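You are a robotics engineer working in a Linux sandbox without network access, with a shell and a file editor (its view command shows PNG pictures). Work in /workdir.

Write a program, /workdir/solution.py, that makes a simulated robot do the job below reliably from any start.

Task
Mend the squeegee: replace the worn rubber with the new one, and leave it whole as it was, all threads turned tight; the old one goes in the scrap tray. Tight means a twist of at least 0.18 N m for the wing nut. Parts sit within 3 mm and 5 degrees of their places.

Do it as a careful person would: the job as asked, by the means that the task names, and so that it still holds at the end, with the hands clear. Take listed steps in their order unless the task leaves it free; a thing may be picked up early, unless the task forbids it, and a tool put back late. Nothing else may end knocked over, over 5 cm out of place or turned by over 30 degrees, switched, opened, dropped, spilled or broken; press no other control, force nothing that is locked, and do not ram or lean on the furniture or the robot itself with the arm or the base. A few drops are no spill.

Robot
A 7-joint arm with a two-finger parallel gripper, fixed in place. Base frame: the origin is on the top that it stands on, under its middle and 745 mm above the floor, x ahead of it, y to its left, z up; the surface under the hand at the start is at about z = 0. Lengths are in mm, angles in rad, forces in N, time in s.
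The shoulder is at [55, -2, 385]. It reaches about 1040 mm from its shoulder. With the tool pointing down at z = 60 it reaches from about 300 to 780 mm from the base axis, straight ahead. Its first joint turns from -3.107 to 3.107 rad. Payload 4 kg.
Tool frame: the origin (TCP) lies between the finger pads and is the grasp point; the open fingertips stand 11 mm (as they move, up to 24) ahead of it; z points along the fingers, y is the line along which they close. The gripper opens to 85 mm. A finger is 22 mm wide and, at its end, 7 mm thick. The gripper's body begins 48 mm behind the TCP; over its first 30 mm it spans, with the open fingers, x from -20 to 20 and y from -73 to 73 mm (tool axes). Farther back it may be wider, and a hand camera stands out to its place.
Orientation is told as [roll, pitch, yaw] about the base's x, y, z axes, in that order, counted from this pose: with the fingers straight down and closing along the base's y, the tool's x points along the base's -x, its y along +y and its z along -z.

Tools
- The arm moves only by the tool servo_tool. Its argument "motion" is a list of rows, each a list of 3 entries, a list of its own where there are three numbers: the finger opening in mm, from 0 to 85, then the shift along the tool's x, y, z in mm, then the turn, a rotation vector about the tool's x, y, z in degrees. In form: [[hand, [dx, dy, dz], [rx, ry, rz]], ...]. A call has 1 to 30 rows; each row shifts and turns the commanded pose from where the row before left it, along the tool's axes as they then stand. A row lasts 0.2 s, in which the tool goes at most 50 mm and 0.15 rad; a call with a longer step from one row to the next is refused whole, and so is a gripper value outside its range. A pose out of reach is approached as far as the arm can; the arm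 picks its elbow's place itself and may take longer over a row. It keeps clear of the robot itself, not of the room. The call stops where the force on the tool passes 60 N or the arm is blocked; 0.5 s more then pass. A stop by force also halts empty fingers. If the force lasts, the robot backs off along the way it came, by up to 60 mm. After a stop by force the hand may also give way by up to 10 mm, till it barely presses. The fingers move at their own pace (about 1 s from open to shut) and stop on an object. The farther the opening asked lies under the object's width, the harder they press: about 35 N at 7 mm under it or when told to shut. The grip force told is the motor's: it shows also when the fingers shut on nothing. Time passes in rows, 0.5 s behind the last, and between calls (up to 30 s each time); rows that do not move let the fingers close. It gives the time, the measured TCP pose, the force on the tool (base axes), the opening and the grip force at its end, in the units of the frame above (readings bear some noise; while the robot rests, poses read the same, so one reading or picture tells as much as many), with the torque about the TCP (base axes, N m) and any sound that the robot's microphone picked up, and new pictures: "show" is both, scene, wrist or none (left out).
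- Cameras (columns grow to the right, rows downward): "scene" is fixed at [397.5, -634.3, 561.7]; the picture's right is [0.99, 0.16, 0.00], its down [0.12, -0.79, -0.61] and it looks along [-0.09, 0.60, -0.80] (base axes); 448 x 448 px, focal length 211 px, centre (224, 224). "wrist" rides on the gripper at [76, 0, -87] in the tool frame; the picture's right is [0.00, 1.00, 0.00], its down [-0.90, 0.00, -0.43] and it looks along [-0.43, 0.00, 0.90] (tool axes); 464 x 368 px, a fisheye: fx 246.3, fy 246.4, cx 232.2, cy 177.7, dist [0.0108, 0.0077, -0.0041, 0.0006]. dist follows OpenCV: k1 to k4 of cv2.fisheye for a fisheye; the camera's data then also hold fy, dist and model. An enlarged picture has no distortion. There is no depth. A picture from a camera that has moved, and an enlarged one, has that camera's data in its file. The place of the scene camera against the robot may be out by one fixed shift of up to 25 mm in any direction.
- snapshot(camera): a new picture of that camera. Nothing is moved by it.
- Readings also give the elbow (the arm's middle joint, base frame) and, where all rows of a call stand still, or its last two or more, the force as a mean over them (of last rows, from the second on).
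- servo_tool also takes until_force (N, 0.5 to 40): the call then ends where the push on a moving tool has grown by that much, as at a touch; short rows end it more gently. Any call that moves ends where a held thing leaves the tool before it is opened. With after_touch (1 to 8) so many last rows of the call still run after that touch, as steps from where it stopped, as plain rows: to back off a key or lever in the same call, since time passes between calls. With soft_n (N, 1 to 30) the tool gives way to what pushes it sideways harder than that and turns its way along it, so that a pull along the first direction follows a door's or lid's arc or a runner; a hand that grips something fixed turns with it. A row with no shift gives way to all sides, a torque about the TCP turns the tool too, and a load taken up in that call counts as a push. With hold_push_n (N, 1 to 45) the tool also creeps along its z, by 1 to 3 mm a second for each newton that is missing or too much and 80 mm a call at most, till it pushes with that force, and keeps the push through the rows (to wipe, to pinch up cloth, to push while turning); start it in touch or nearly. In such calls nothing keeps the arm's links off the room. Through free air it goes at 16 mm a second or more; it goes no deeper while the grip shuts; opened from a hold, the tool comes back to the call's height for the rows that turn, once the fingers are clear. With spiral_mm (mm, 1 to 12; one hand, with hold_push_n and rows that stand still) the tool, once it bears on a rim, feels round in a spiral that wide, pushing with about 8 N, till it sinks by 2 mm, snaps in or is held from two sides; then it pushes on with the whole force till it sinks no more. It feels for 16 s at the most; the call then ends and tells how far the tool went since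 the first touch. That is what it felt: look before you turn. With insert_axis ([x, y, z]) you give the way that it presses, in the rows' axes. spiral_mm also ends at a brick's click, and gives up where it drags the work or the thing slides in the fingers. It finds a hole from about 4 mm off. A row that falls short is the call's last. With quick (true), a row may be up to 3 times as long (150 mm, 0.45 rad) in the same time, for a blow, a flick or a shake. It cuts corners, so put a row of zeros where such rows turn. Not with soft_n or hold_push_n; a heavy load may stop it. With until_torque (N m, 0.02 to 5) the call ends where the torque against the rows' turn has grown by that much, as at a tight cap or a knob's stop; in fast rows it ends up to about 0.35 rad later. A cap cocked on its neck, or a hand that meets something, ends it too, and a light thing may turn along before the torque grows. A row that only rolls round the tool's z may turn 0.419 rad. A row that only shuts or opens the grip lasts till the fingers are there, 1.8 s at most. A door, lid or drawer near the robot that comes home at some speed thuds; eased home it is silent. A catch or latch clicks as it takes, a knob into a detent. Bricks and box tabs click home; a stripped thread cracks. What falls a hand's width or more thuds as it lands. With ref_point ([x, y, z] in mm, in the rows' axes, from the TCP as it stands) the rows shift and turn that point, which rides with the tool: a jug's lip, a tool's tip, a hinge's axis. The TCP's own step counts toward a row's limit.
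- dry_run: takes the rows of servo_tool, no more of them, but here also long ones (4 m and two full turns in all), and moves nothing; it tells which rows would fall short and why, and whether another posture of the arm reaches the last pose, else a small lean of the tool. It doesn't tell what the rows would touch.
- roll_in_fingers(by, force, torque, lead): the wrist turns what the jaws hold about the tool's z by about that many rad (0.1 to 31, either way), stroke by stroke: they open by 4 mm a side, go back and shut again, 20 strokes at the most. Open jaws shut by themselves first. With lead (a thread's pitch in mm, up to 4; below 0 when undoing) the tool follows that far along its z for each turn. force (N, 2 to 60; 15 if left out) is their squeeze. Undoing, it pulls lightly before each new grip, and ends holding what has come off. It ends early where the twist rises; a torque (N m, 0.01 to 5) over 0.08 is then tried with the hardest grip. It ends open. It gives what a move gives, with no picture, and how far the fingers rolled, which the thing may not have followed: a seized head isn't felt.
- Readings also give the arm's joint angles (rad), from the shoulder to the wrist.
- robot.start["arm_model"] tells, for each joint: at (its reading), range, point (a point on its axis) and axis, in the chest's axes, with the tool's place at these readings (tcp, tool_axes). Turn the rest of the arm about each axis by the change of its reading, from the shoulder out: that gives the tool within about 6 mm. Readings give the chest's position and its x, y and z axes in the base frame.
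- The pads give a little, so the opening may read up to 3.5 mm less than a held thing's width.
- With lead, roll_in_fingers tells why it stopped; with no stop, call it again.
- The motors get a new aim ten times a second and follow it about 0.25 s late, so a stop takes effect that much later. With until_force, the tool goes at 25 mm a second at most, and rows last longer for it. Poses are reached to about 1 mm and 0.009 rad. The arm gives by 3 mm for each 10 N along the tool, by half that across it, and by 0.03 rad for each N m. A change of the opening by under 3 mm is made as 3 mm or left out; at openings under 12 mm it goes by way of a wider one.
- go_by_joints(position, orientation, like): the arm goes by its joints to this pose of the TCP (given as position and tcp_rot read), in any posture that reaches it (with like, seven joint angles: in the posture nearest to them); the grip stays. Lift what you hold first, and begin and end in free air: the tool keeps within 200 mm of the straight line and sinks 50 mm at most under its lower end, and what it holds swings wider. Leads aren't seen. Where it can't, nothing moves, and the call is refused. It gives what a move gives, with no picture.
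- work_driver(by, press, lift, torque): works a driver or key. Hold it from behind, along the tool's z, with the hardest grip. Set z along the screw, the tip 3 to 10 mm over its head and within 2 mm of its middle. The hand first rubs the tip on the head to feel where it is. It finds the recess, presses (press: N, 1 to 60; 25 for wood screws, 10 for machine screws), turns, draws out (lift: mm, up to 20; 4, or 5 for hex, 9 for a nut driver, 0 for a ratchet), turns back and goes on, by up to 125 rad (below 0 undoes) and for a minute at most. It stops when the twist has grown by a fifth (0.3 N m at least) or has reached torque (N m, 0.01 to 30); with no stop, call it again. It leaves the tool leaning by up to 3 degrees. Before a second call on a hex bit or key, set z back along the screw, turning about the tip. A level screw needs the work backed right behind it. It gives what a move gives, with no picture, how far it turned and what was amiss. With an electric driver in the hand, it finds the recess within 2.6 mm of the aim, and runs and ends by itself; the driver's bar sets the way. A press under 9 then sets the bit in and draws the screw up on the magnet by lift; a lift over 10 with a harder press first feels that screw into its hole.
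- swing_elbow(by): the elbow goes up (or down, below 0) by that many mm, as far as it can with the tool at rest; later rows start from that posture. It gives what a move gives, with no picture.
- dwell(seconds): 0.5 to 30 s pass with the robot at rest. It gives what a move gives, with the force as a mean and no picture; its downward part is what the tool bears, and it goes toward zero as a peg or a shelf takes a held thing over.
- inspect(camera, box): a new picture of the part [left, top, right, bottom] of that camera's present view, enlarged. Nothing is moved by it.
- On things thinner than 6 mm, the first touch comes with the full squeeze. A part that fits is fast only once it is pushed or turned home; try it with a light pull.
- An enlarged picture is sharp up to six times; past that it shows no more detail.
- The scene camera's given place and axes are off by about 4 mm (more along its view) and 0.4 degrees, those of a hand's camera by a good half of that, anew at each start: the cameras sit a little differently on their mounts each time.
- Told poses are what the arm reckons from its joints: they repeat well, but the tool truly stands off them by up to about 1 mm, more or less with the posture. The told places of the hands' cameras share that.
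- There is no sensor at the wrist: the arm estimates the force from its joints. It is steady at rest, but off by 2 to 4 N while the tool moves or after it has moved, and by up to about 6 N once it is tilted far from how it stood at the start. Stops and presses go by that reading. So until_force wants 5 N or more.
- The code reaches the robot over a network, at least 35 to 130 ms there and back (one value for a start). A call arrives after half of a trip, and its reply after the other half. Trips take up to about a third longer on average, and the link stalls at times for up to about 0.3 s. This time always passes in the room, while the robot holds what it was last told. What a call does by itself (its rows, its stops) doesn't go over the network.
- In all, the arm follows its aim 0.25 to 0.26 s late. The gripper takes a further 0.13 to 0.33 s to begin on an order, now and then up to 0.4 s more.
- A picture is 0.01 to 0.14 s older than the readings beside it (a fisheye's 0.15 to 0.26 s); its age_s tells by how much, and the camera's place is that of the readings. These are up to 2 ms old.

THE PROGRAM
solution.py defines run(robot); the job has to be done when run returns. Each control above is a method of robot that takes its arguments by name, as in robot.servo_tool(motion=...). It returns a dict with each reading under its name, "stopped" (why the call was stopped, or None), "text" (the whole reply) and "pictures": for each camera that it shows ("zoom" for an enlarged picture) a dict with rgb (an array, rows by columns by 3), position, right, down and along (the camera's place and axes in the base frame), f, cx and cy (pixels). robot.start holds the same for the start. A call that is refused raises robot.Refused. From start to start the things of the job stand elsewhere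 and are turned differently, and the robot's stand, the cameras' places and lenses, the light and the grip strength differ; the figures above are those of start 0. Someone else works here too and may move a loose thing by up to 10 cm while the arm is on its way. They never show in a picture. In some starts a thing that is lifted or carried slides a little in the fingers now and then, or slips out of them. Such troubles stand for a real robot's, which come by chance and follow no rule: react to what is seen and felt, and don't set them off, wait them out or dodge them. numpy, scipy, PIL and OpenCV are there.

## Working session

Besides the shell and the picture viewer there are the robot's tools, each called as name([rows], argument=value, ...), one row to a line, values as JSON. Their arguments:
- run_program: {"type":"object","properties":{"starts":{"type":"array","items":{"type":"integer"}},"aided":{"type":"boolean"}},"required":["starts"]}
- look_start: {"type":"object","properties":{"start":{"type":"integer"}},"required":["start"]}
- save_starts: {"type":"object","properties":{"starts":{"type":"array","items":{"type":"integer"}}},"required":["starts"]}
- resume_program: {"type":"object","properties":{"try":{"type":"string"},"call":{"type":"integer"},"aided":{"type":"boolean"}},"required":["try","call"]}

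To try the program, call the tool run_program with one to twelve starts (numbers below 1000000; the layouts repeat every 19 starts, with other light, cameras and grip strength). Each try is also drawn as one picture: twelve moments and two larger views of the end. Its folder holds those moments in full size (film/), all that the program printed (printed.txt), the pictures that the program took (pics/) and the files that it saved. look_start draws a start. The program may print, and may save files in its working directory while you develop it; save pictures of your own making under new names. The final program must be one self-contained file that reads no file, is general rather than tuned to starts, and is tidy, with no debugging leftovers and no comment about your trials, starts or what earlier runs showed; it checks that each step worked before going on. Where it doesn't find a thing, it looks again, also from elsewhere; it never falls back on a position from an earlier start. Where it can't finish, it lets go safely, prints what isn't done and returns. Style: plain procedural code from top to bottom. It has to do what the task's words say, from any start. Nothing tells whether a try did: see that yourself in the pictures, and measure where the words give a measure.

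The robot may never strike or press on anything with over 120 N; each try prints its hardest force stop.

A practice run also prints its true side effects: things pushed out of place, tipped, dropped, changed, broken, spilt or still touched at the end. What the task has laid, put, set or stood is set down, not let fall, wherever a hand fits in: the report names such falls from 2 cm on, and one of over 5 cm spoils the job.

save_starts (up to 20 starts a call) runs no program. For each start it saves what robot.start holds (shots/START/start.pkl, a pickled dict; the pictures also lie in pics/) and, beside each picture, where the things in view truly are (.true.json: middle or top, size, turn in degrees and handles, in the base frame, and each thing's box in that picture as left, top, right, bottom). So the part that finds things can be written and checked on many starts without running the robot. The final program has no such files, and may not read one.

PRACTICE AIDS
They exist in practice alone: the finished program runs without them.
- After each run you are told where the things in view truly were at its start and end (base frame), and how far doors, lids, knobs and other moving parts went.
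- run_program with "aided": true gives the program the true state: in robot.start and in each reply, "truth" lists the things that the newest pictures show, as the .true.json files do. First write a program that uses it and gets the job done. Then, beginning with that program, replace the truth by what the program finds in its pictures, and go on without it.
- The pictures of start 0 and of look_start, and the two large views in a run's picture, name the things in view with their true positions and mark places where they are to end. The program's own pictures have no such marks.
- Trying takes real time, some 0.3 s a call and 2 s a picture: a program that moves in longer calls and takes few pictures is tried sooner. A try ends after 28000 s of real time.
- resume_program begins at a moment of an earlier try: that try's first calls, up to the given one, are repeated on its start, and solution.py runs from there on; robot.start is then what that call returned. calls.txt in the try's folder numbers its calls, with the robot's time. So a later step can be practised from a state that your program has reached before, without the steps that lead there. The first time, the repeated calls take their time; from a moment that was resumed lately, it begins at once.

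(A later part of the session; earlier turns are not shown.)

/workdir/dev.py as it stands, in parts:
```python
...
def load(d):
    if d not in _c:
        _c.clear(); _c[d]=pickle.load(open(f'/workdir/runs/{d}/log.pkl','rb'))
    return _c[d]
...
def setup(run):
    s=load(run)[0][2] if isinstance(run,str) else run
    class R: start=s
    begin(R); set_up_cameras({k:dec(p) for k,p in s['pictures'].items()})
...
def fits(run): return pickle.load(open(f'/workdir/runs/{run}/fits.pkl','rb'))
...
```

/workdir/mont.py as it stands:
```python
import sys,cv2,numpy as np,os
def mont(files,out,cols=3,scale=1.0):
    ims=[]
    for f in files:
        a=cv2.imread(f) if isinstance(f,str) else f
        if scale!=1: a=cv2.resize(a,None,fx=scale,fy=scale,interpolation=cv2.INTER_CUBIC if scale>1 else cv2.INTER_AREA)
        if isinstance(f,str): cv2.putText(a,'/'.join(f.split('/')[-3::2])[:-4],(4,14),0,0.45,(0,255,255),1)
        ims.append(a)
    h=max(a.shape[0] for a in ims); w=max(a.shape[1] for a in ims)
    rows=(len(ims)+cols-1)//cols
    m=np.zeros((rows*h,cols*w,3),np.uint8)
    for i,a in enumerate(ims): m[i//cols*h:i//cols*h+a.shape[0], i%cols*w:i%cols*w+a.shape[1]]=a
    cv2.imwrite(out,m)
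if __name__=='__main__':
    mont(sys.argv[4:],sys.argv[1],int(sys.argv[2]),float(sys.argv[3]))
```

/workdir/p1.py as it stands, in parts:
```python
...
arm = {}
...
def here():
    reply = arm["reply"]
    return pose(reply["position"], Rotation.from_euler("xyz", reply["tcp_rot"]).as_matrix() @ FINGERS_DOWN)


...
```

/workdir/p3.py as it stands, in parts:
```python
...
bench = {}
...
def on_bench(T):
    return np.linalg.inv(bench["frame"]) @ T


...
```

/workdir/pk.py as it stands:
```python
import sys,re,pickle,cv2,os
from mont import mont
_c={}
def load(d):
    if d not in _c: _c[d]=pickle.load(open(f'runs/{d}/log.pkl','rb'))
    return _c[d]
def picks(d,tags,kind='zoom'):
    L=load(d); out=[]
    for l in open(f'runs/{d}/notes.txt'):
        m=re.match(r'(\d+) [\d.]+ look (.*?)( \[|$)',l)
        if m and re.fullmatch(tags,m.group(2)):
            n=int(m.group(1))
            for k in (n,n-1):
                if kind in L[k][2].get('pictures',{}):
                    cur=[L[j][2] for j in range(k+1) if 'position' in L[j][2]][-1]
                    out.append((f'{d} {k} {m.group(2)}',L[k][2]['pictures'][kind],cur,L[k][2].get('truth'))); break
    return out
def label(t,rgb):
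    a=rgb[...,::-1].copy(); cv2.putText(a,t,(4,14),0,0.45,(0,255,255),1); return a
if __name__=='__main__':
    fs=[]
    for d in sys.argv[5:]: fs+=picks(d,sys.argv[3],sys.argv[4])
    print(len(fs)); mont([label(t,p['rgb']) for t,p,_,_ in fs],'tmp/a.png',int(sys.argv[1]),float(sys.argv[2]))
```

```bash
cd /workdir && sed -n '481,$p' p3.py; cat devlog.py; cat mk.sh; cat ed.py
```

```text
def take_by_wings(nut, level):
    nut["pose"] = flat([*nut["pose"][:2, 3], level], yaw_of(nut["pose"]))
    grasps = [upright([0, 0, NUT_GRIP], side) for side in (0, math.pi)]
    return take(nut, [(abs(wrist_roll(nut["pose"] @ G)), G, 16) for G in grasps], (2.0, 6.0))


def stroke(grip_point, way, pace=0.4, **options):
    """One stroke on a nut, undoing (way 1) or doing up (-1), after a new grip if the wrist needs one.

    The grip point follows the thread. Gives the reason of a stop, or None."""
    if way * present_roll() > 0.6:
        stop = run_rows([[42.0, STILL, STILL], *roll_rows(-way * math.pi, 0, 42)])
        stop = stop or run_rows([*rows_through([upright(grip_point, lean_and_yaw(here())[1])], 42), [42.0, STILL, STILL], [0.0, STILL, STILL]])
        if stop or not on_wings():
            return stop or "no grip"
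    before = present_roll()
    angle = way * math.pi / 2 - before
    stop = run_rows(roll_rows(angle, angle * PITCH / (2 * math.pi), 0, pace), **options)
    grip_point[2] = max(grip_point[2] + (present_roll() - before) * PITCH / (2 * math.pi), NUT_SEAT + NUT_GRIP)
    return stop


def on_wings():
    return 2.0 < arm["reply"]["grip_width"] < 6.5


def felt_twist():
    return arm["reply"]["wrist_torque"][2]


def sight_stud(nut, seat):
    """With the nut in the fingers near the stud: how well the nut fits, its pose, and the same for the stud."""
    view = look(np.vstack([apply(here(), load_points()), around(seat, 8)]))
    nut_score, N = polish(NUT, here() @ nut["hold"], [view], [1.5, 1.0, 0, 0, 0, 0], 1.0)
    beside = dict(view, hidden=view["hidden"] + placed(NUT, N)["solids"])
    return (nut_score, N, *polish(STUD, seat, [beside], [2, 2, 0, 0, 0, 0], 1.2))


def comes_off():
    """Raises the held nut a little and leads it along the bar. If the stud still holds it, it goes back."""
    engaged = here()
    move(raised(engaged, 4.5))
    if move(shift(*(14 * bench["frame"][:3, 0])) @ here(), 2, until_force=9):
        move(engaged, 2)
        return False
    return True


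def unscrew(nut):
    """Takes the nut off its stud. Tells whether it is free and in the fingers."""
    if not take_by_wings(nut, nut["pose"][2, 3]):
        return False
    grip_point = nut["pose"][:3, 3] + NUT_GRIP * UP
    for enough in NUT_FREE + NUT_GRIP + PITCH * np.array([0.7, 2.2]):
        while grip_point[2] < enough and on_wings() and not stroke(grip_point, 1):
            pass
        if grip_point[2] < enough or not on_wings():
            break
        nut["hold"] = np.linalg.inv(upright([0, 0, here()[2, 3] - NUT_FREE], 0))
        if comes_off():
            return lift(CARRY_HEIGHT + 6)
    let_go(42)
    return False


def nut_grasps(nut):
    """Poses of the hand on the wings' faces or across their tips, from any side, and last for a pinch on whatever shows.

    Each comes with its drawback and opening. The farther the hand is from the nut's axis, the harder the nut is to stand up."""
    for quarter, angle, roll, aside, height in itertools.product(range(4), np.arange(32) * 0.1, (0, -0.18, 0.18), (0, -4, 4, -7, 7), (12, 14.5)):
        tips = quarter % 2
        if tips or angle < 1.2 and not roll:
            way_in = flat([0, 0, height], quarter * math.pi / 2) @ turn(0, angle, 0) @ turn(roll, 0, 0)
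            drawback = 6 * angle + 25 * (angle > 1.55) + 20 * abs(roll) + 5 * tips + abs(aside) + height
            yield drawback, nut["pose"] @ way_in @ upright([aside, 0, 20 - 16 * abs(roll) if tips else 24], 0), 43 if tips else 14
    low, high = outline(nut).min(0), outline(nut).max(0)
    for side, back in itertools.product((-math.pi / 2, math.pi / 2), np.arange(0, (high[1] - low[1]) / 2 + 8.5)):
        middle = at((low[0] + high[0]) / 2, (low[1] + high[1]) / 2 - back, low[2] + tip_length(48))[:3, 3]
        yield 100 + back, upright(middle, yaw_of(bench["frame"]) + side), 48


def pick_up_nut(nut):
    """Takes a loose nut however it lies, and draws it out from under the squeegee's lip."""
    solids, grasps, way_out = obstacles(nut), [], shift(*(UP - 25 * bench["frame"][:3, 1])) if wedged(nut) else np.eye(4)
    for drawback, T, opening in nut_grasps(nut):
        lean, sunk = math.pi - tilt_of(T), max(0.0, 0.7 - apply(T, hand_outline(opening))[:, 2].min())
        if lean < 0.75 and sunk < 4.5 and clearance(raised(T, sunk), opening, solids) > -1:
            drawback += 60 * max(0.0, lean - 0.5) + 6 * sunk + 3 * strain(raised(T, sunk), opening, solids)
            grasps.append((drawback, np.linalg.inv(nut["pose"]) @ raised(T, sunk), opening))
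    if not grasps or not take(nut, grasps, (2.0, 40.0)):
        return False
    move(way_out @ here(), 4)
    return holding() and lift(nut["pose"][2, 3] + 20)


def stand_nut(nut, place):
    """Sets the held nut down as upright as the hand can lean; it leans any way but over the squeegee."""
    lean, solids, options = min(math.pi - tilt_of(nut["hold"]), 1.08), obstacles(nut), []
    for yaw in np.arange(-6, 6 if lean < 0.4 else 1) * math.pi / 6:
        T = flat(STILL, yaw_of(bench["frame"]) + yaw) @ turn(0, lean, 0) @ upright(STILL, 0)
        points = apply(T, load_points())
        T[:3, 3] = place[:3, 3] - [*points[:, :2].mean(0), points[:, 2].min()]
        options.append((strain(T, nut["gripped"] + 12, solids) + 3 * lean * abs(wrist_roll(T)) + abs(wrist_roll(T) - present_roll()), T))
    T = min(options, key=first)[1]
    if carry(raised(T, 34)) and lower(T, 6 + 6 * lean, 6) < 10 and holding():
        let_go(nut["gripped"] + 14)
        nut["pose"] = flat(place[:3, 3], yaw_of(nut["pose"]))
    give_up_load()


def park_nut(nut):
    """Sees to it that the nut stands free on the table, wherever it is now. Tells whether it could be found and reached."""
    for _ in range(9):
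        if not locate(nut):
            break
        x, y, z = on_bench(nut["pose"])[:3, 3]
        if tilt_of(nut["pose"]) < 0.15 and abs(z) < 3 and not (abs(x) < 165 and y > -70):
            return True
        room = 24 if tilt_of(nut["pose"]) < 0.5 else 45
        place = bare_place(*nut["parking"], room, room)
        if locate(nut) and (unscrew if on_stud(nut["pose"]) else pick_up_nut)(nut):
            stand_nut(nut, place)
    if on_stud(nut["pose"]):
        raise RuntimeError("a wing nut doesn't come off")
    return False


def set_on_stud(nut, seat):
    """Takes the standing nut and sets it on the stud's tip. Gives the point to turn it about, or None."""
    place = nut["pose"]
    if not take_by_wings(nut, 0.0):
        return None
    nut["hold"] = np.linalg.inv(upright([0, 0, here()[2, 3]], 0))
    T = facing(seat[:3, 3] + (NUT_FREE - NUT_SEAT + NUT_GRIP) * UP, math.pi / 2)
    if lift(CARRY_HEIGHT) and carry(raised(T, 9) @ shift(-18, 0, 0)):
        nut_score, N, stud_score, S = sight_stud(nut, seat)
        if nut_score > 0.55 and stud_score > 0.4 and near(N, here() @ nut["hold"], 1.8, 1):
            aim = shift(*(S[:2, 3] - N[:2, 3]), NUT_FREE - N[2, 3]) @ here()
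            move(raised(aim, 9))
            if lower(aim, 4, 6) < 3 and holding():
                return np.r_[aim[:2, 3], NUT_FREE + NUT_GRIP]
    if holding() and lift(CARRY_HEIGHT):
        stand_nut(nut, place)
    return None


def comes_tight(nut):
    """Turns on in small steps till the twist is firm or pries the fingers apart. Tells whether the nut is tight.

    The twist that the nut truly bears is by how much the reading falls when the fingers open."""
    for _ in range(12):
        if felt_twist() > 1.4 * FIRM_TWIST or arm["reply"]["grip_width"] > nut["gripped"] + 0.8:
            break
        run_rows(roll_rows(-0.04, 0, 0))
    loaded = felt_twist()
    grip(16)
    if loaded - felt_twist() > FIRM_TWIST:
        return True
    grip(0)
    return False


def screw_down(nut, grip_point):
    """Turns the held nut down its stud. Tells whether it came tight."""
    lags = 0
    for _ in range(22):
        seating = grip_point[2] < NUT_SEAT + NUT_GRIP + 1.8
        stop = stroke(grip_point, -1, 0.15 if seating else 0.4, until_torque=0.3)
        if seating and (stop or felt_twist() > FIRM_TWIST) and comes_tight(nut):
            return True
        if arm["reply"]["grip_width"] > 6.5 and lags < 2:
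            lags, grip_point[2] = lags + 1, grip_point[2] + 2
            grip(18)
            move(raised(here(), 2))
            grip(0)
        elif not on_wings():
            return False
    return False


# The steps of the job.

def park_slab(slab, x, y):
    for _ in range(8):
        bench["spare"] = bare_place(-90, -170, 125, 50)
        transfer(slab, [bare_place(x, y, 125, slab["width"] / 2 + 20) @ shift(0, -slab["middle"], 0)])
        S = find(slab)
        if S[2, 3] < 4 and tilt_of(S) < 0.08 and outline(slab)[:, 1].max() < -56:
            return
    raise RuntimeError(f"{slab['name']} can't be set aside")


def scrap(rubber, tray):
    for attempt in range(8):
        T = find(tray)
        laid = transfer(rubber, [T @ turn(0, 0, a) @ shift(0, -rubber["middle"], TRAY_FLOOR) for a in (0, math.pi)])
        points = apply(np.linalg.inv(find(tray)) @ find(rubber), rubber["edges"][:, :3])
        if np.all(np.abs(points) < [135, 55, 22]) and (laid or attempt > 1):
            return
    raise RuntimeError("the worn rubber doesn't get into the tray")


def fit_slab(slab, level, below):
    bench["spare"] = bare_place(-90, -170, 125, 50)
    measure_squeegee(below)
    for _ in range(8):
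        transfer(slab, [at(0, 0, level)])
        if near(find(slab), at(0, 0, level), 3.5, 0.06):
            return
        if not near(slab["pose"], at(0, 0, level), 150, 4):
            measure_squeegee(below)
    raise RuntimeError(f"{slab['name']} doesn't go onto the studs")


def fit_nut(nut, x):
    """Screws the nut tight on the stud. Gives False if the nut gets out of reach."""
    for _ in range(7):
        if not park_nut(nut):
            return False
        grip_point = set_on_stud(nut, at(x, 0, NUT_SEAT))
        if grip_point is not None:
            tight = screw_down(nut, grip_point)
            let_go(42)
            if locate(nut) and tight and on_stud(nut["pose"]) and nut["pose"][2, 3] < NUT_SEAT + 2:
                return True
    raise RuntimeError("a wing nut doesn't come tight")


STEPS = ["take off the wing nuts", "take off the clamp bar", "put the worn rubber in the tray",
         "fit the new rubber", "fit the clamp bar", "screw the wing nuts tight", "check the squeegee"]


def mend(done):
    """Does the job and counts the steps. A nut that strays under the rubber or behind the bar is fetched while these are off."""
    find_squeegee()
    calibrate()
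    old, bar = add_thing(OLD_RUBBER, at(0, 0, PLATE)), add_thing(BAR, at(0, 0, BAR_SEAT))
    nuts = [add_thing(dict(NUT, parking=(100 + 0.75 * x, -105)), at(x, 0, NUT_SEAT)) for x in STUDS]
    tray, new = discover(TRAY, RED), discover(NEW_RUBBER, GREEN)
    strays = [nut for nut in nuts if not park_nut(nut)]
    done["steps"] = 1
    park_slab(bar, 95, -175)
    done["steps"] = 2
    scrap(old, tray)
    for _ in range(3):
        done["steps"] = 3
        if not all(park_nut(nut) for nut in strays):
            break
        fit_slab(new, PLATE, assembly(None))
        done["steps"] = 4
        fit_slab(bar, BAR_SEAT, assembly(NEW_RUBBER))
        done["steps"] = 5
        if all(fit_nut(nut, x) for nut, x in zip(nuts, STUDS)):
            done["steps"] = 6
            measure_squeegee(assembly(NEW_RUBBER, bar=True, nuts=True))
            return
        done["steps"] = 3
        strays = [nut for nut in nuts if not park_nut(nut)]
        park_slab(bar, 95, -175)
        park_slab(new, -170, -170)
    raise RuntimeError("a wing nut can't be found or reached")


def run(robot):
    begin(robot)
    set_up_cameras(robot.start["pictures"])
    done = {"steps": 0}
    try:
        mend(done)
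        print("The squeegee is mended.")
    except (RuntimeError, robot.Refused) as trouble:
        print(f"Stopped, because {trouble}. Not done: {', '.join(STEPS[done['steps']:])}.")
        give_up_load()
    move(raised(here(), max(0.0, 220 - here()[2, 3])))


import pickle as _pickle, os as _os, traceback as _tb, time as _time
class _Logged:
    def __init__(self, robot):
        self._r = robot; self.start = robot.start; self.Refused = robot.Refused; self.log = [('start', {}, robot.start)]
    def __getattr__(self, name):
        f = getattr(self._r, name)
        def call(**kw):
            r = f(**kw)
            self.log.append((name, kw, r))
            if name == 'servo_tool':
                odd = [l for l in r['text'].split('\n') if ('sound' in l or 'heard' in l or 'reach' in l or 'short' in l) and not l.startswith('stopped')]
                odd = [l.replace('out of reach, approached as far as the arm can', 'REACH').replace('(1 is at the shoulder)', '') for l in odd]
                if r['stopped'] or odd: note('   STOP', (r['stopped'] or '').split(';')[0].replace('stopped in ', '').replace('the force on the tool changed by as much as was asked', 'touch'), odd, _short(r))
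            return r
        return call
_LOG, _ROBOT, _FITS, _DEPTH = [], [], [], [0]
_START = int(_os.getcwd().split('start')[-1]) if 'start' in _os.getcwd() else -1
def _short(r):
    return 'p %s F %s Tz %s w %s j %s' % (r['position'], r['contact_force'], r['wrist_torque'][2], r['grip_width'], np.round(r['joint angles'], 1).tolist())
def _fmt(x):
    if isinstance(x, np.ndarray) and x.shape == (4, 4):
        T = on_bench(x) if 'frame' in bench else x
        return '<%.1f %.1f %.1f y%.1f t%.1f>' % (*T[:3, 3], math.degrees(yaw_of(T)), math.degrees(tilt_of(T)))
    if isinstance(x, dict): return x.get('name', 'model' if 'edges' in x else 'view')
    if isinstance(x, (tuple, list)): return '(' + ' '.join(_fmt(y) for y in x[:6]) + ')'
    if isinstance(x, (np.ndarray, float)): return str(np.round(x, 2).tolist())
    return str(x)[:150]
def note(*a):
    _LOG.append('%d %.0f ' % (len(_ROBOT[0].log) - 1, arm.get('reply', {}).get('clock', 0)) + ' ' * _DEPTH[0] + ' '.join(_fmt(x) for x in a))
    with open('notes.txt', 'a') as f: f.write(_LOG[-1] + '\n')
_NAMES = {'the clamp bar': 'clamp bar', 'the new rubber': 'new rubber', 'the worn rubber': 'worn rubber', 'a wing nut': 'wing nut', 'the scrap tray': 'scrap tray'}
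def _true(thing, T):
    tr = next((r['truth'] for n, _, r in _ROBOT[0].log[::-1] if r.get('truth')), None)
    c = [x for x in tr or [] if x['name'] == _NAMES[thing['name']]]
    if not c: return ''
    mid = apply(T, (thing['edges'][:, :3].max(0) * [1, 1, 1] + thing['edges'][:, :3].min(0) * [1, 1, 0]) / 2)
    n = min(c, key=lambda x: np.linalg.norm(x['centre'] - mid))
    return 'err %s yaw %.0f tilt %s' % (np.round(mid - n['centre'], 1).tolist(), (math.degrees(yaw_of(T)) - n['yaw'] + 90) % 180 - 90, n.get('tilt'))
def _wrap(name, before=False, extra=None, when=None):
    f = globals()[name]
    def g(*a, **k):
        if before: note('>', name, *a)
        _DEPTH[0] += 1
        try: out = f(*a, **k)
        finally: _DEPTH[0] -= 1
        if when is None or when(a, out): note(name, *([] if before else a[:1]), '=', out, *([extra(a, out)] if extra else []))
        return out
    globals()[name] = g
_make_view = make_view
def make_view(picture, camera):
    v = _make_view(picture, camera); v['call'] = len(_ROBOT[0].log) - 1; return v
_polish = polish
def polish(part, T, views, freedom, reach):
    out = _polish(part, T, views, freedom, reach)
    _FITS.append(dict(part=part.get('name') or {k: part[k] for k in ('edges', 'faces', 'solids')}, guess=T, q=out[0], T=out[1], calls=[v['call'] for v in views], error=eyes['wrist']['error'], frame=bench.get('frame')))
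    return out
_st = lambda a, o: _short(arm['reply'])
_wrap('best_fit', when=lambda a, o: 'name' not in a[0])
_wrap('study', extra=lambda a, o: _true(a[0], o[1]))
_wrap('calibrate', extra=lambda a, o: (untwist(eyes['wrist']['error']) * [1, 1, 1, 57, 57, 57], bench['frame'][:2, 3], math.degrees(yaw_of(bench['frame']))))
_wrap('measure_squeegee', extra=lambda a, o: (_FITS[-1]['q'], bench['frame'][:2, 3], math.degrees(yaw_of(bench['frame']))))
_wrap('go_to', when=lambda a, o: not o, extra=_st)
_wrap('untangle', when=lambda a, o: o, extra=_st)
_wrap('comes_tight', extra=_st)
_wrap('check_hold', extra=lambda a, o: (_FITS[-1]['q'], untwist(np.linalg.inv(_FITS[-1]['guess']) @ _FITS[-1]['T']) * [1, 1, 1, 57, 57, 57], _true(a[0], here() @ a[0]['hold'])))
_wrap('take', extra=lambda a, o: (np.linalg.inv(a[0]['hold'])[:3, 3], 'lean', math.pi - tilt_of(a[0]['hold']), 'roll', present_roll(), _short(arm['reply'])) if 'hold' in a[0] else '')
_wrap('in_reach', when=lambda a, o: not o)
_wrap('comes_off', extra=_st)
_way_to = way_to
def way_to(T, hand):
    if arm['reply']['clock'] > _LIMIT[0]: _LIMIT[0] = 1e9; raise RuntimeError('dev limit')
    out = _way_to(T, hand); top = max(P[2, 3] for P in out) - max(here()[2, 3], T[2, 3])
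    if top > 40 or (arm['load'] and top > 1): note('   lifted way', top, len(out), T)
    j = arm['reply']['joint angles']
    return out
_LIMIT = [1900]
_wrap('sight_stud', extra=lambda a, o: ('in hand', untwist(np.linalg.inv(here() @ a[0]['hold']) @ o[1])[:2], _true(a[0], o[1])))
_wrap('stroke', extra=_st)
for _n in ('lower', 'screw_down'): _wrap(_n, extra=_st)
for _n in ('bare_place', 'slide_on_studs', 'set_down', 'set_on_stud', 'unscrew', 'pick_up_nut'): _wrap(_n)
for _n in ('transfer', 'park_nut', 'fit_nut', 'stand_nut', 'discover', 'rake'): _wrap(_n, before=True)
_holding = holding
def holding():
    had = arm['load']; out = _holding()
    if had and not out: note('LOST', had, had['pose'])
    return out
_search = search
def search(thing):
    note('SEARCH', thing, thing['pose'])
    for T in _search(thing):
        note('candidate', T); yield T
if _os.path.exists('/workdir/trial.py'): exec(open('/workdir/trial.py').read())
_run = run
def run(robot):
    lr = _Logged(robot); _ROBOT[:] = [lr]
    try:
        _run(lr)
    except Exception:
        _LOG.append(_tb.format_exc()); open('notes.txt', 'a').write(_LOG[-1]); raise
    finally:
        for n, kw, r in lr.log:
            for p in r.get('pictures', {}).values(): p['rgb'] = cv2.imencode('.png', p['rgb'])[1] if p['rgb'].ndim == 3 else p['rgb']
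        with open('log.pkl', 'wb') as f: _pickle.dump(lr.log, f)
        with open('fits.pkl', 'wb') as f: _pickle.dump(_FITS, f)
cat p1.py p2.py p3.py devlog.py > solution.py && python3 -m py_compile solution.py
def sub(s,a,b):
    assert s.count(a)==1,(s.count(a),a); return s.replace(a,b)
def between(s,a,b,new):
    assert s.count(a)==1,(s.count(a),a)
    i=s.index(a); j=s.index(b,i); return s[:i]+new+s[j:]
```

```bash
cd /workdir && python3 tr.py 014 130 2>&1 | cut -c1-260 | head -150; cat trial.py
```

```text
== 014_start114
133 ok 52; 183 nut <21.6 -36.7 58.7 y-75.3 t0.3> lost S [-0,0,45 y180 t0] [-0,1,45 y0 t0] [75,0,45 y-0 t0] FAILED stray 567
810 ok 49; 860 ok 4; 876 ok 5; 892 ok 78; 958 ok 125; 1060 ok 5; 1076 ok 52; 1126 nut <-23.4 -46.6 64.4 y63.6 t0.2> lost S [75,0,45 y0 t0] ...
== 014_start115
129 ok 51; 179 ok 51; 223 ok 87; 301 nut <-35.7 -44.2 64.6 y-91.0 t0.3> lost S [-0,0,45 y180 t0] [-0,1,45 y0 t0] [75,0,45 y-0 t0] U U FAILED stray 1004
1266 nut <36.3 -61.1 58.7 y-138.2 t0.4> lost [36,-58,-0 y41 t0] take ...
== 014_start116
132 ok 102; 214 ok 63; 284 ok 60; 330 ok 41; 374 ok 49; 418 ok 54; 468 ok 4; 484 ok 55; 534 ok 44; 578 ok 53; 628 nut <42.6 -48.4 65.0 y-52.9 t0.1> lost [36,-48,0 y147 t0] MISS [36,-48,0 y-33 t0] MISS [37,-49,2 y-33 t1] [36,-48,0 y147 t0] MISS [36,-48,0 y-33 t
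788 nut <-2.8 -48.6 58.1 y48.8 t0.7> lost S [-0,-0,45 y0 t0] [74,-1,45 y0 t0] ...
== 014_start117
129 ok 48; 173 ok 71; 238 ok 55; 288 ok 56; 338 ok 49; 388 ok 50; 432 ok 50; 482 ok 45; 526 ok 45; 570 ok 50; 620 ok 89; 715 ok 5; 731 ok 4; 747 ok 79; 808 ok 68; 867 nut <25.3 -43.7 58.9 y-123.3 t0.3> lost [43,-34,0 y12 t0] MISS [43,-34,0 y-168 t0] MISS [43,-
1159 nut <17.5 -54.1 65.4 y-0.7 t0.2> lost ...
== 014_start122
131 ok 45; 175 nut <29.7 -38.8 59.0 y-130.0 t0.1> lost S [48,-46,10 y42 t115] MISS [48,-46,10 y42 t115] [48,-45,10 y42 t115] take S [26,-114,9 y-10 t99] [25,-114,9 y-10 t99] take [91,-105,0 y81 t0] ok 170
305 ok 72; 370 ok 5; 386 ok 56; 436 ok 4; 452 ok 54; 508 ok 63; 573 ok 106; 661 ok 45; 705 ok 5; 721 ok 46; 765 ok 81; 836 ok 5; 852 ok 44; 896 ok 64; 961 nut <43.4 -42.2 58.1 y57.9 t0.3> lost S [56,-43,11 y28 t114] MISS [54,-40,10 y74 t115] [54,-39,10 y74 t11
1106 ok 5; 1122 ok 56; 1178 nut <40.1 -42.5 64.9 y115.7 t0.1> lost S ...
== 014_start123
134 ok 50; 187 nut <-16.4 -44.7 60.0 y-112.2 t0.6> lost S [0,0,45 y180 t0] [75,0,45 y-180 t0] FAILED stray 769
979 nut <-26.2 -47.4 59.5 y58.4 t0.3> lost S [-22,-77,8 y-98 t99] MISS [-22,-77,8 y-98 t99] MISS U [-22,-77,8 y-98 t99] MISS [-20,-74,8 y-100 t99] MISS [-18,-71,7 y-103 t99] [-17,-71,8 y-103 t99] MISS [-15,-70,9 y-102 t99] MISS [-15,-69,8 y-102 t99] [-15,-70,8
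== 014_start132
137 ok 121; 233 ok 48; 277 ok 95; 365 ok 76; 430 nut <47.6 -37.3 64.4 y-81.5 t0.2> lost S [74,-0,45 y-0 t0] [-1,0,45 y180 t0] FAILED stray 814
1287 ok 49; == 014_start209
329 ok 46; 383 ok 123; 490 ok 87; 577 worn <61.2 -0.8 57.8 y-7.3 t0.1> lost S FAILED the worn rubber can't be found
== 014_start210
1127 ok 63; 1187 ok 64; == 014_start211
330 ok 48; 384 ok 60; 447 ok 60; 510 ok 68; 579 ok 55; 640 ok 64; 697 ok 74; 757 ok 86; 820 new <-46.3 3.6 58.9 y-10.0 t0.1> lost S FAILED the new rubber can't be found
== 014_start217
330 ok 61; 393 worn <49.6 0.5 57.4 y-3.8 t0.3> lost S [52,-20,22 y-0 t39] take [-89,-171,7 y0 t4] take [317,15,4 y-1 t0] ok 149
508 worn <61.3 6.6 58.3 y-1.5 t0.3> lost S [94,-21,66 y-6 t103 WRONG] FAILED the worn rubber can't be found
== 014_start220
362 ok 59; 532 worn <73.0 1.5 59.2 y-5.1 t0.1> lost S FAILED the worn rubber can't be found
import random as _random
_rng = _random.Random(_START)
_LIMIT[0] = 1700
def _drop(t, T):
    """carry on to T and let go on the way"""
    rows = rows_through(way_to(T, 0), 0); w = float(t['gripped'] + 8)
    run_rows(rows[:-1] + [[w, rows[-1][1], rows[-1][2]], [w, STILL, STILL]])
    note('FORCED DROP', t, here() @ t['hold']); grip(0); holding()
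def _guard(f, *a):
    t0 = arm['reply']['clock']
    try:
        ok = f(*a) is not False; note('TRY ok' if ok else 'TRY FAILED stray', round(arm['reply']['clock'] - t0)); return ok
    except RuntimeError as e:
        if 'dev limit' in str(e): raise
        note('TRY FAILED', str(e)); give_up_load(); return False
def mend(left):
    find_squeegee(); calibrate()
    old, bar = add_thing(OLD_RUBBER, at(0, 0, PLATE)), add_thing(BAR, at(0, 0, BAR_SEAT))
    nuts = [add_thing(dict(NUT, parking=(100 + 0.75 * x, -105)), at(x, 0, NUT_SEAT)) for x in STUDS]
    tray, new = discover(TRAY, RED), discover(NEW_RUBBER, GREEN)
    if _START < 200:
        for nut in nuts:
            park_nut(nut)
            while True:
                if take_by_wings(nut, 0.0) and lift(CARRY_HEIGHT + _rng.choice((0, 6))):
                    y = _rng.uniform(-54, -36) if _rng.random() < 0.75 else _rng.uniform(-100, -50)
                    p = at(_rng.uniform(-55, 60), y, 0)[:3, 3]; p[2] = here()[2, 3]
                    _drop(nut, facing(p, _rng.uniform(-1.5, 1.5)))
                if not _guard(park_nut, nut): break
    else:
        for nut in nuts: park_nut(nut)
        bench['spare'] = bare_place(-90, -170, 125, 50)
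        def drop_slab(s, x, y, a):
            S, solids, width = find(s), obstacles(s), s['width']
            g = [(c + strain(S @ G, width + 7, solids), G, width + 7) for c, G in slab_grasps(s)]
            if take(s, g, (width - 5, width + 3)) and lift(CARRY_HEIGHT):
                T = min((at(x, y, CARRY_HEIGHT) @ turn(0, 0, a + k) @ np.linalg.inv(s['hold']) for k in ((0, math.pi) if s is bar else (0,))), key=lambda T: strain(T, width, solids))
                _drop(s, T)
        park_slab(bar, 95, -175)
        for k in range(5):
            drop_slab(old, _rng.uniform(10, 170), _rng.uniform(-4, 10), _rng.uniform(-0.15, 0.15))
            if not _guard(scrap, old, tray): return
        for k in range(8):
            f = _rng.uniform(0.03, 0.4); drop_slab(new, -200 * f, _rng.uniform(-130, 30) * f, _rng.uniform(-1, 1) * f)
            if not _guard(fit_slab, new, PLATE, assembly(None)): return
```

```bash
cd /workdir && mv trial.py old/trial_hard_last.py; cat nt.sh; sh nt.sh 014/123 1040 1300 | cut -c1-250 | head -60
```

```text
# nt.sh run/start from to : notes between two calls
f=runs/$(echo $1 | sed 's|/|_start|')/notes.txt
awk -v a=$2 -v b=$3 '$1>=a && $1<=b' $f | grep -v "${4:-POSTURE}" | sed 's/a wing nut/nut/g; s/the new rubber/new/; s/the worn rubber/old/; s/the clamp bar/bar/; s/  */ /g; s/ j \[.*//; s/; the commanded.*one//; s/stopped in //' | cut -c1-190
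1043 1351 study nut = (0.81 <-21.9 -76.9 7.7 y-98.1 t98.8>) err [0.1, 1.3, 0.3] yaw 0 tilt 98
1046 1356 bare_place 100.0 = <99.0 -105.0 0.0 y-0.0 t0.0>
1052 1364 study nut = (0.77 <-21.6 -77.2 8.3 y-98.0 t98.7>) err [0.5, 1.1, 0.9] yaw 0 tilt 98
1059 1379 take nut = False ([-1.12, 24.75, 12.54] lean 1.3 roll -2.26 p [363.1, -264.6, 73.1] F [2.2, -2.9, 1.1] Tz 0.15 w 42.8
1059 1379 pick_up_nut nut = False
1065 1389 study nut = (0.84 <-19.5 -73.9 8.4 y-100.2 t99.0>) err [-0.4, 0.7, 1.0] yaw 0 tilt 98
1068 1394 bare_place 100.0 = <99.0 -105.0 0.0 y-0.0 t0.0>
1074 1402 study nut = (0.83 <-19.7 -73.6 7.7 y-100.2 t98.9>) err [-0.6, 1.0, 0.3] yaw 0 tilt 98
1081 1418 take nut = False ([-0.7, 24.18, 10.28] lean 1.4 roll -2.37 p [368.6, -260.9, 74.0] F [0.7, -1.4, -0.3] Tz 0.07 w 42.8
1081 1418 pick_up_nut nut = False
1087 1427 study nut = (0.83 <-17.7 -70.8 7.3 y-103.3 t98.8>) err [-0.4, 1.3, -0.2] yaw -0 tilt 98
1090 1432 bare_place 100.0 = <99.0 -105.0 0.0 y-0.0 t0.0>
1096 1440 study nut = (0.86 <-17.0 -71.4 8.4 y-103.1 t99.0>) err [0.2, 0.7, 1.0] yaw 0 tilt 98
1103 1456 take nut = False ([0.38, 22.52, 5.3] lean 1.5 roll -2.48 p [378.5, -259.2, 73.3] F [1.0, -2.6, 0.4] Tz -0.12 w 42.8
1103 1456 pick_up_nut nut = False
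1109 1465 study nut = (0.86 <-15.0 -70.2 8.7 y-102.0 t99.2>) err [0.2, 0.7, 1.2] yaw 0 tilt 98
1112 1471 bare_place 100.0 = <99.0 -105.0 0.0 y-0.0 t0.0>
1118 1478 study nut = (0.85 <-15.2 -70.0 8.2 y-102.2 t98.9>) err [-0.0, 0.9, 0.7] yaw 0 tilt 98
1122 1486 STOP row 9: touch () p [383.9, -256.7, 31.9] F [-0.3, -4.5, 1.2] Tz 0.22 w 43.3
1126 1494 take nut = False ([-0.67, 26.17, 5.93] lean 1.5 roll -2.47 p [378.6, -256.9, 77.4] F [1.6, -2.7, 0.8] Tz -0.06 w 43.3
1126 1494 pick_up_nut nut = False
1132 1504 study nut = (0.85 <-14.7 -69.2 7.7 y-101.6 t99.0>) err [-0.5, 0.6, 0.3] yaw -0 tilt 98
1135 1510 bare_place 100.0 = <99.0 -105.0 0.0 y-0.0 t0.0>
1141 1517 study nut = (0.83 <-14.7 -69.5 7.8 y-101.7 t98.9>) err [-0.5, 0.4, 0.3] yaw -0 tilt 98
1145 1525 STOP row 9: touch () p [390.8, -257.2, 32.4] F [-0.5, -1.9, 2.8] Tz 0.13 w 43.3
1148 1530 take nut = False ([-0.34, 26.1, -0.95] lean 1.79 roll -2.58 p [392.0, -260.5, 78.1] F [1.4, -2.5, 0.2] Tz 0.02 w 43.3
1148 1530 pick_up_nut nut = False
1154 1540 study nut = (0.86 <-14.5 -69.7 8.5 y-101.5 t99.1>) err [-0.3, 0.1, 1.1] yaw -0 tilt 98
1157 1545 bare_place 100.0 = <99.0 -105.0 0.0 y-0.0 t0.0>
1163 1552 study nut = (0.78 <-14.5 -69.6 8.3 y-101.5 t98.7>) err [-0.4, 0.3, 0.9] yaw -0 tilt 98
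1168 1564 take nut = True ([0.31, 23.54, 6.23] lean 1.5 roll -2.49 p [384.7, -253.8, 31.2] F [-1.6, -0.9, 7.8] Tz 0.02 w 13.2
1170 1565 STOP row 3: the held thing left the tool () p [385.5, -255.1, 43.8] F [0.2, -2.9, 1.0] Tz 0.09 w 0.0
1172 1568 LOST nut <-14.2 -68.8 0.0 y-102.0 t0.0>
1172 1568 pick_up_nut nut = False
1190 1588 study nut = (0.31 <-6.4 -56.4 0.0 y24.3 t0.0>) err [9.6, 4.5, 3.2] yaw -22 tilt 98
1190 1588 SEARCH nut <-14.2 -68.8 0.0 y-102.0 t0.0>
1193 1592 candidate <-1.2 -46.5 7.8 y71.3 t102.3>
1199 1598 study nut = (0.82 <-0.9 -47.2 10.6 y72.3 t116.3>) err [-1.0, 1.2, 1.5] yaw -0 tilt 114
1202 1604 bare_place 100.0 = <99.0 -105.0 0.0 y-0.0 t0.0>
1208 1611 study nut = (0.84 <-0.3 -47.7 12.0 y72.6 t116.8>) err [-0.5, 0.7, 2.8] yaw -0 tilt 114
1212 1616 STOP row 7: touch () p [418.0, -248.4, 31.6] F [0.8, -2.8, 3.4] Tz 0.08 w 48.3
1215 1621 take nut = False ([-13.21, 23.41, 2.6] lean 2.04 roll -0.95 p [418.0, -247.4, 77.0] F [-0.9, -1.2, 0.8] Tz 0.04 w 48.3
1215 1621 pick_up_nut nut = False
1215 1621 park_nut = False
1215 1621 TRY FAILED stray 363
1215 1621 > park_nut nut
1221 1628 study nut = (0.81 <74.6 0.1 45.0 y0.1 t0.0>) err [-0.6, 0.2, 0.2] yaw 0 tilt 0
1224 1633 bare_place 156.25 = <156.0 -105.0 0.0 y-0.0 t0.0>
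1230 1640 study nut = (0.78 <74.9 0.1 45.0 y-179.8 t0.0>) err [-0.3, 0.3, 0.2] yaw 0 tilt 0
1235 1647 take nut = True ([-0.51, -0.05, 35.5] lean 0.0 roll 0.41 p [485.2, -184.1, 80.6] F [-0.3, -3.8, 1.9] Tz 0.07 w 3.6
1236 1648 stroke [484.69, -183.75, 81.19] = None p [484.9, -183.6, 80.7] F [-0.4, -2.3, 1.9] Tz 0.14 w 3.6
1239 1657 stroke [484.69, -183.75, 81.69] = None p [484.0, -184.7, 80.9] F [0.6, -4.6, 1.2] Tz 0.03 w 3.6
1242 1666 stroke [484.69, -183.75, 82.19] = None p [484.4, -184.7, 81.7] F [-0.4, -5.0, 1.2] Tz 0.02 w 3.6
1245 1675 stroke [484.69, -183.75, 82.69] = None p [484.6, -184.1, 83.0] F [1.9, -3.5, 1.4] Tz -0.09 w 3.6
1248 1683 stroke [484.69, -183.75, 83.19] = None p [484.8, -184.6, 82.6] F [-0.1, -2.8, 0.3] Tz 0.09 w 3.6
1251 1692 stroke [484.69, -183.75, 83.68] = None p [484.3, -185.0, 83.2] F [0.3, -5.1, 0.9] Tz 0.01 w 3.6
1254 1700 stroke [484.69, -183.75, 84.19] = None p [484.8, -184.8, 83.9] F [-2.0, -3.1, 1.6] Tz -0.07 w 3.6
1257 1709 stroke [484.69, -183.75, 84.69] = None p [484.6, -185.0, 83.7] F [-1.5, -6.6, 1.2] Tz -0.29 w 3.6
1260 1718 stroke [484.69, -183.75, 85.19] = None p [484.7, -185.2, 85.0] F [-2.2, -7.7, 0.1] Tz -0.04 w 3.6
1263 1727 stroke [484.69, -183.75, 85.69] = None p [484.8, -185.5, 85.0] F [-2.5, -4.0, 0.3] Tz -0.13 w 3.6
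```

```bash
cd /workdir && cat t18.py; cat dev.py; cat t23.py; cat ev.sh; cat ev.py
```

```text
exec(open('/workdir/dev.py').read())
def put(T):
    e=Rotation.from_matrix(T[:3,:3]@FINGERS_DOWN.T).as_euler('xyz')
    arm['reply']=dict(arm['reply'],position=T[:3,3],tcp_rot=e)
got={}
def take(thing,grasps,widths):
    c,G,op=min(grasps,key=first); T=thing['pose']@G
    P=apply(np.linalg.inv(G),[[16.8,0,11.9],[16.2,0,16.5],[-16.8,0,11.9],[-16.2,0,16.5]])
    print('   n',len(grasps),'cost %.0f op %d lean %.2f hold %.2f clear %.1f'%(c,op,math.pi-tilt_of(T),math.pi-tilt_of(G),clearance(T,op,obstacles(thing))),'tips x',P[:,0].round(0),'depth',(23-P[:,2]).round(1)); return False
for run in ('013_start114','013_start122','013_start123'):
    setup(run); Fs=fits(run)
    N=[f for f in Fs if f['part']=='a wing nut' and f['q']>0.55 and len(f['calls'])==2]
    bench.update(frame=N[0]['frame'],things=[]); add_thing(OLD_RUBBER,at(0,0,24)); add_thing(BAR,at(0,0,33)); nut=add_thing(NUT,np.eye(4))
    seen=[]
    for f in N:
        T=f['T']; B=on_bench(T)
        if any(near(T,s,6,0.2) for s in seen) or on_stud(T) or tilt_of(T)<0.1 and (B[1,3]<-70 or B[2,3]>30): continue
        seen.append(T); nut['pose']=T
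        print('q %.2f'%f['q'],B[:3,3].round(),'yaw %.0f tilt %.0f'%(math.degrees(yaw_of(B)),math.degrees(tilt_of(T))),'wedged',wedged(nut),end='')
        t0=time.time(); pick_up_nut(nut); print(end='' if 1 else '')
print(time.time()-t0)
import sys,os,pickle,time
exec(open('/workdir/p1.py').read()+open('/workdir/p2.py').read()+open('/workdir/p3.py').read())
from pk import picks,label
from mont import mont
np.set_printoptions(precision=2,suppress=True,linewidth=200)
_c={}
def load(d):
    if d not in _c:
        _c.clear(); _c[d]=pickle.load(open(f'/workdir/runs/{d}/log.pkl','rb'))
    return _c[d]
def dec(p): return dict(p,rgb=cv2.imdecode(p['rgb'],1)) if p['rgb'].ndim<3 else p
def setup(run):
    s=load(run)[0][2] if isinstance(run,str) else run
    class R: start=s
    begin(R); set_up_cameras({k:dec(p) for k,p in s['pictures'].items()})
def view_at(run,k):
    L=load(run); arm['reply']=[L[j][2] for j in range(k+1) if 'position' in L[j][2]][-1]
    p=dec(list(L[k][2]['pictures'].values())[-1]); v=make_view(p,L[k][1].get('camera','wrist'))
    v.update(tag=f'{run} {k}',raw=p['rgb'],tool=here(),truth=L[k][2].get('truth'),reply=arm['reply']); return v
def views(run,tags):
    out=[]
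    for t,p,cur,tr in picks(run,tags):
        arm['reply']=cur; v=make_view(p,'wrist'); v.update(tag=t,raw=p['rgb'],tool=here(),truth=tr,reply=cur); out.append(v)
    return out
def fits(run): return pickle.load(open(f'/workdir/runs/{run}/fits.pkl','rb'))
PARTS={p['name']:p for p in (BAR,NEW_RUBBER,OLD_RUBBER,NUT,TRAY)}
def trueF(run):
    b=[x for x in load(run)[0][2]['truth'] if x['name']=='clamp bar'][0]
    return flat([*b['centre'][:2],0],math.radians(b['yaw']))
def overlay(v,items,scale=2,crop=None,text=''):
    a=cv2.resize(v['raw'][...,::-1],None,fx=scale,fy=scale,interpolation=cv2.INTER_CUBIC).copy()
    for part,T in items:
        e,_=visible(part,T,v); p=e[:,:3]
        if not len(p): continue
        o,w=edge_offsets(v,e,0.35)
        for q,ww in zip((project(v,p)+0.5)*scale-0.5,w):
            cv2.circle(a,tuple(np.round(q*16).astype(int)),20,(0,int(255*ww),int(255*(1-ww))),-1,cv2.LINE_AA,4)
    if crop: a=a[crop[1]*scale:crop[3]*scale,crop[0]*scale:crop[2]*scale].copy()
    cv2.putText(a,v['tag'].replace('_start','/')+' '+text,(4,14),0,0.45,(0,255,255),1)
    return a
def six(T): return np.r_[T[:3,3],np.degrees(rotvec(T[:3,:3]))]
def calibrated(run):
    setup(run); eyes['wrist']['error'],F=pickle.load(open('/workdir/tmp/mounts.pkl','rb'))[run]; return F
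def tru(v,name,near=None):
    c=[x for x in v['truth'] if x['name']==name]
    if not c: return None
    return min(c,key=lambda x:np.linalg.norm(np.array(x['centre'])-near)) if near is not None else c[0]
R6=['006_start%d'%i for i in (0,1,3,8,9,11,13,14)]; R7=['007_start%d'%i for i in (0,1,6,9,13,14)]
exec(open('/workdir/dev.py').read())
import glob
S={}
def add(n,v,pts):
    pts=np.array(pts,float); ok=in_picture(v,pts)&unhidden(pts,camera_of(v)[:3,3],v['hidden'])
    if ok.sum()>=2: S.setdefault(n,[]).append(np.median(sample(v,pts[ok][None])[0],0)+4)
for d in sorted(glob.glob('runs/01[234]_start*')):
    run=d[5:]
    if run[:3]!='012' and int(run[9:])<200: continue
    setup(run); Fs=fits(run); seen=set()
    for f in Fs:
        if not isinstance(f['part'],str) or len(f['calls'])<2 or f['frame'] is None: continue
        for c in f['calls']:
            if c in seen or f['part']=='a wing nut': continue
            eyes['wrist']['error']=f['error']; v=view_at(run,c); F=f['frame']
            tr=tru(v,f['part'][4:]) if v['truth'] else None
            part=PARTS[f['part']]; mid=apply(f['T'],[0,part.get('middle',0),4.5])
            if tr is None or np.linalg.norm(mid-tr['centre'])>(4 if part is not TRAY else 12): continue
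            seen.add(c)
            add(f['part'],v,apply(f['T'],part['faces'][:,:3])); add('handle',v,apply(F,BODY['faces'][:,:3]))
            add('jig',v,apply(F,[[x,y,16] for x in(-133,133) for y in (-10,0,5)]))
for n,a in S.items():
    a=np.array(a); r,g,b=a.T; print(n,len(a))
    for t,x in (('r/g',r/g),('r/b',r/b),('g/b',g/b)): print('   ',t,np.percentile(x,[0,1,5,50,95,99,100]).round(2))
# ev.sh run : the unusual events of each start
for d in runs/$1_start*; do echo "== $d"; grep -E "FORCED|untangle|LOST|SEARCH|REACH|= False|= None.*set_on|set_on_stud.*None|lifted way|left the tool|thud|crack|blocked|passed|Error|TRY" $d/notes.txt | sed 's/ j \[.*//; s/a wing nut/nut/g; s/the new rubber/new/; s/the worn rubber/old/; s/the clamp bar/bar/; s/  */ /g; s/ F \[.*\] Tz [-0-9.]*//' | cut -c1-${2:-150} | head -${3:-14}; done
import pickle,sys,numpy as np
def events(d,full=False):
    L=pickle.load(open(f'runs/{d}/log.pkl','rb'))
    prev=None
    for i,(n,kw,r) in enumerate(L):
        extra=[l for l in r['text'].split('\n') if l.split(':')[0] not in ('clock','position','tcp_rot','contact_force','wrist_torque','grip_width','grasp_force','joint angles','elbow','chest position','chest axes') and not l.startswith('joints allow') and 'changed by as much' not in l and 'torque grew' not in l and 'mean' not in l and n not in('inspect','snapshot')]
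        lost = prev is not None and n=='servo_tool' and prev['grasp_force']>20 and prev['grip_width']>2 and all(m[0]==0 for m in kw['motion']) and r['grip_width']<prev['grip_width']-2
        if extra or lost: print(d,i,r['clock'],'LOST' if lost else '',r['position'],r['grip_width'],[e[:110] for e in extra])
        if n=='servo_tool': prev=r
if __name__=='__main__':
    for d in sys.argv[1:]: events(d)
```

```bash
cd /workdir && cat > t24.py <<'E'
exec(open('/workdir/dev.py').read())
run,a,b=sys.argv[1].replace('/','_start'),int(sys.argv[2]),int(sys.argv[3])
L=load(run); setup(run); F=[f['frame'] for f in fits(run) if f['frame'] is not None and max(f['calls'])<=b][-1]; bench['frame']=F
for k in range(a,b+1):
    n,kw,r=L[k]
    if 'position' not in r: print(k,n,r['text'][:200].replace('\n',' ') if n=='dry_run' else ''); continue
    arm['reply']=r; T=on_bench(here()); m=kw.get('motion',[])
    print(k,n,len(m),m[-1] if m else '',{x:y for x,y in kw.items() if x not in('motion','show')},T[:3,3].round(1),'z',T[:3,2].round(2),'y',T[:3,1].round(2),'w',r['grip_width'],'F',r['contact_force'],(r['stopped'] or '')[:40],np.round(r['joint angles'],1) if len(sys.argv)>4 else '')
E
python3 t24.py 014/123 1053 1059; python3 t24.py 014/123 1075 1081;  python3 t24.py 014/123 1097 1103 j
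```

```text
1053 dry_run every row is in reach
1054 servo_tool 30 [43.0, [8.6, -4.0, 19.1], [0.0, -0.0, 0.0]] {} [-53.5 -81.7  62.2] z [ 0.43  0.12 -0.89] y [0.13 0.97 0.19] w 42.8 F [2.4, -1.6, 2.1]  
1055 servo_tool 1 [43.0, [0.3, -0.7, 19.7], [0.3, -0.0, 0.3]] {} [-45.4 -80.2  44.1] z [ 0.43  0.11 -0.89] y [0.14 0.97 0.19] w 42.8 F [1.7, -0.4, 0.7]  
1056 servo_tool 8 [43.0, [-0.1, 0.0, 2.0], [-0.0, -0.0, 0.0]] {'until_force': 7} [-38.1 -78.   30.6] z [ 0.43  0.1  -0.89] y [0.14 0.97 0.18] w 42.8 F [0.7, -2.5, 2.1]  
1057 servo_tool 1 [0.0, [0.0, 0.0, 0.0], [0.0, 0.0, 0.0]] {} [-37.9 -76.2  32.7] z [ 0.44  0.11 -0.89] y [0.13 0.97 0.18] w 0.0 F [-0.4, -2.0, 7.6]  
1058 servo_tool 1 [43.0, [0.0, 0.0, 0.0], [0.0, 0.0, 0.0]] {} [-38.  -76.1  32.9] z [ 0.44  0.11 -0.89] y [0.13 0.97 0.18] w 42.8 F [0.4, -3.7, 2.5]  
1059 servo_tool 3 [43.0, [-3.5, 1.5, -14.1], [-0.0, -0.0, -0.0]] {} [-47.  -80.3  73.1] z [ 0.44  0.11 -0.89] y [0.13 0.97 0.18] w 42.8 F [2.2, -2.9, 1.1]  
1075 dry_run every row is in reach
1076 servo_tool 29 [43.0, [6.7, -3.9, 19.7], [-0.0, -0.0, 0.0]] {} [-45.7 -78.9  63.5] z [ 0.34  0.12 -0.93] y [0.18 0.97 0.19] w 43.3 F [0.0, -3.3, 0.7]  
1077 servo_tool 1 [43.0, [1.4, 0.0, 19.7], [0.1, -0.3, -0.4]] {} [-41.2 -75.7  44.7] z [ 0.35  0.12 -0.93] y [0.17 0.97 0.18] w 43.3 F [-1.3, -2.8, 2.3]  
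1078 servo_tool 9 [43.0, [-0.1, -0.1, 1.8], [-0.0, -0.0, 0.1]] {'until_force': 7} [-34.1 -74.5  29.7] z [ 0.35  0.11 -0.93] y [0.18 0.97 0.18] w 43.3 F [0.6, -2.1, 1.6]  
1079 servo_tool 1 [0.0, [0.0, 0.0, 0.0], [0.0, 0.0, 0.0]] {} [-34.  -73.4  33.2] z [ 0.35  0.11 -0.93] y [0.17 0.97 0.18] w 0.0 F [-0.5, -0.2, 9.9]  
1080 servo_tool 1 [43.0, [0.0, 0.0, 0.0], [0.0, 0.0, 0.0]] {} [-34.2 -73.3  33.4] z [ 0.35  0.11 -0.93] y [0.17 0.97 0.18] w 42.8 F [1.1, -2.1, 1.2]  
1081 servo_tool 3 [43.0, [-2.7, 1.5, -14.4], [-0.0, -0.0, -0.0]] {} [-41.5 -76.6  74. ] z [ 0.35  0.11 -0.93] y [0.17 0.97 0.18] w 42.8 F [0.7, -1.4, -0.3]  
1097 dry_run every row is in reach
1098 servo_tool 29 [43.0, [4.3, -3.4, 18.6], [-0.0, 0.0, -0.0]] {} [-36.1 -76.8  63.5] z [ 0.26  0.12 -0.96] y [0.22 0.96 0.18] w 43.7 F [0.0, -2.8, 2.4]  [-0.8  0.8  0.1  2.1 -1.2  0.4 -1.3]
1099 servo_tool 1 [43.0, [0.5, -0.0, 19.7], [0.3, 0.0, -0.1]] {} [-32.5 -74.1  44.9] z [ 0.26  0.11 -0.96] y [0.23 0.96 0.17] w 43.7 F [-0.9, -1.8, 0.8]  [-0.8  0.9  0.1  2.1 -1.3  0.4 -1.2]
1100 servo_tool 9 [43.0, [-0.1, -0.0, 1.8], [-0.1, 0.0, 0.0]] {'until_force': 7} [-26.6 -73.5  29.4] z [ 0.26  0.12 -0.96] y [0.22 0.96 0.18] w 43.7 F [-0.1, -2.4, 3.0]  [-0.9  0.9  0.   2.1 -1.4  0.3 -1.1]
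1101 servo_tool 1 [0.0, [0.0, 0.0, 0.0], [0.0, 0.0, 0.0]] {} [-26.3 -73.7  34.6] z [ 0.27  0.12 -0.96] y [0.22 0.96 0.18] w 0.0 F [-0.9, -1.8, 14.4]  [-0.9  0.9  0.   2.1 -1.4  0.3 -1.2]
1102 servo_tool 1 [43.0, [0.0, 0.0, 0.0], [0.0, 0.0, 0.0]] {} [-26.6 -73.5  35.1] z [ 0.27  0.12 -0.96] y [0.21 0.96 0.18] w 42.8 F [1.2, -2.1, 1.6]  [-0.9  0.9  0.   2.1 -1.4  0.3 -1.2]
1103 servo_tool 3 [43.0, [-1.9, 1.5, -14.6], [0.0, 0.0, 0.0]] {} [-31.6 -74.9  73.3] z [ 0.27  0.12 -0.96] y [0.21 0.96 0.18] w 42.8 F [1.0, -2.6, 0.4]  [-0.8  0.8  0.1  2.1 -1.2  0.4 -1.3]
```

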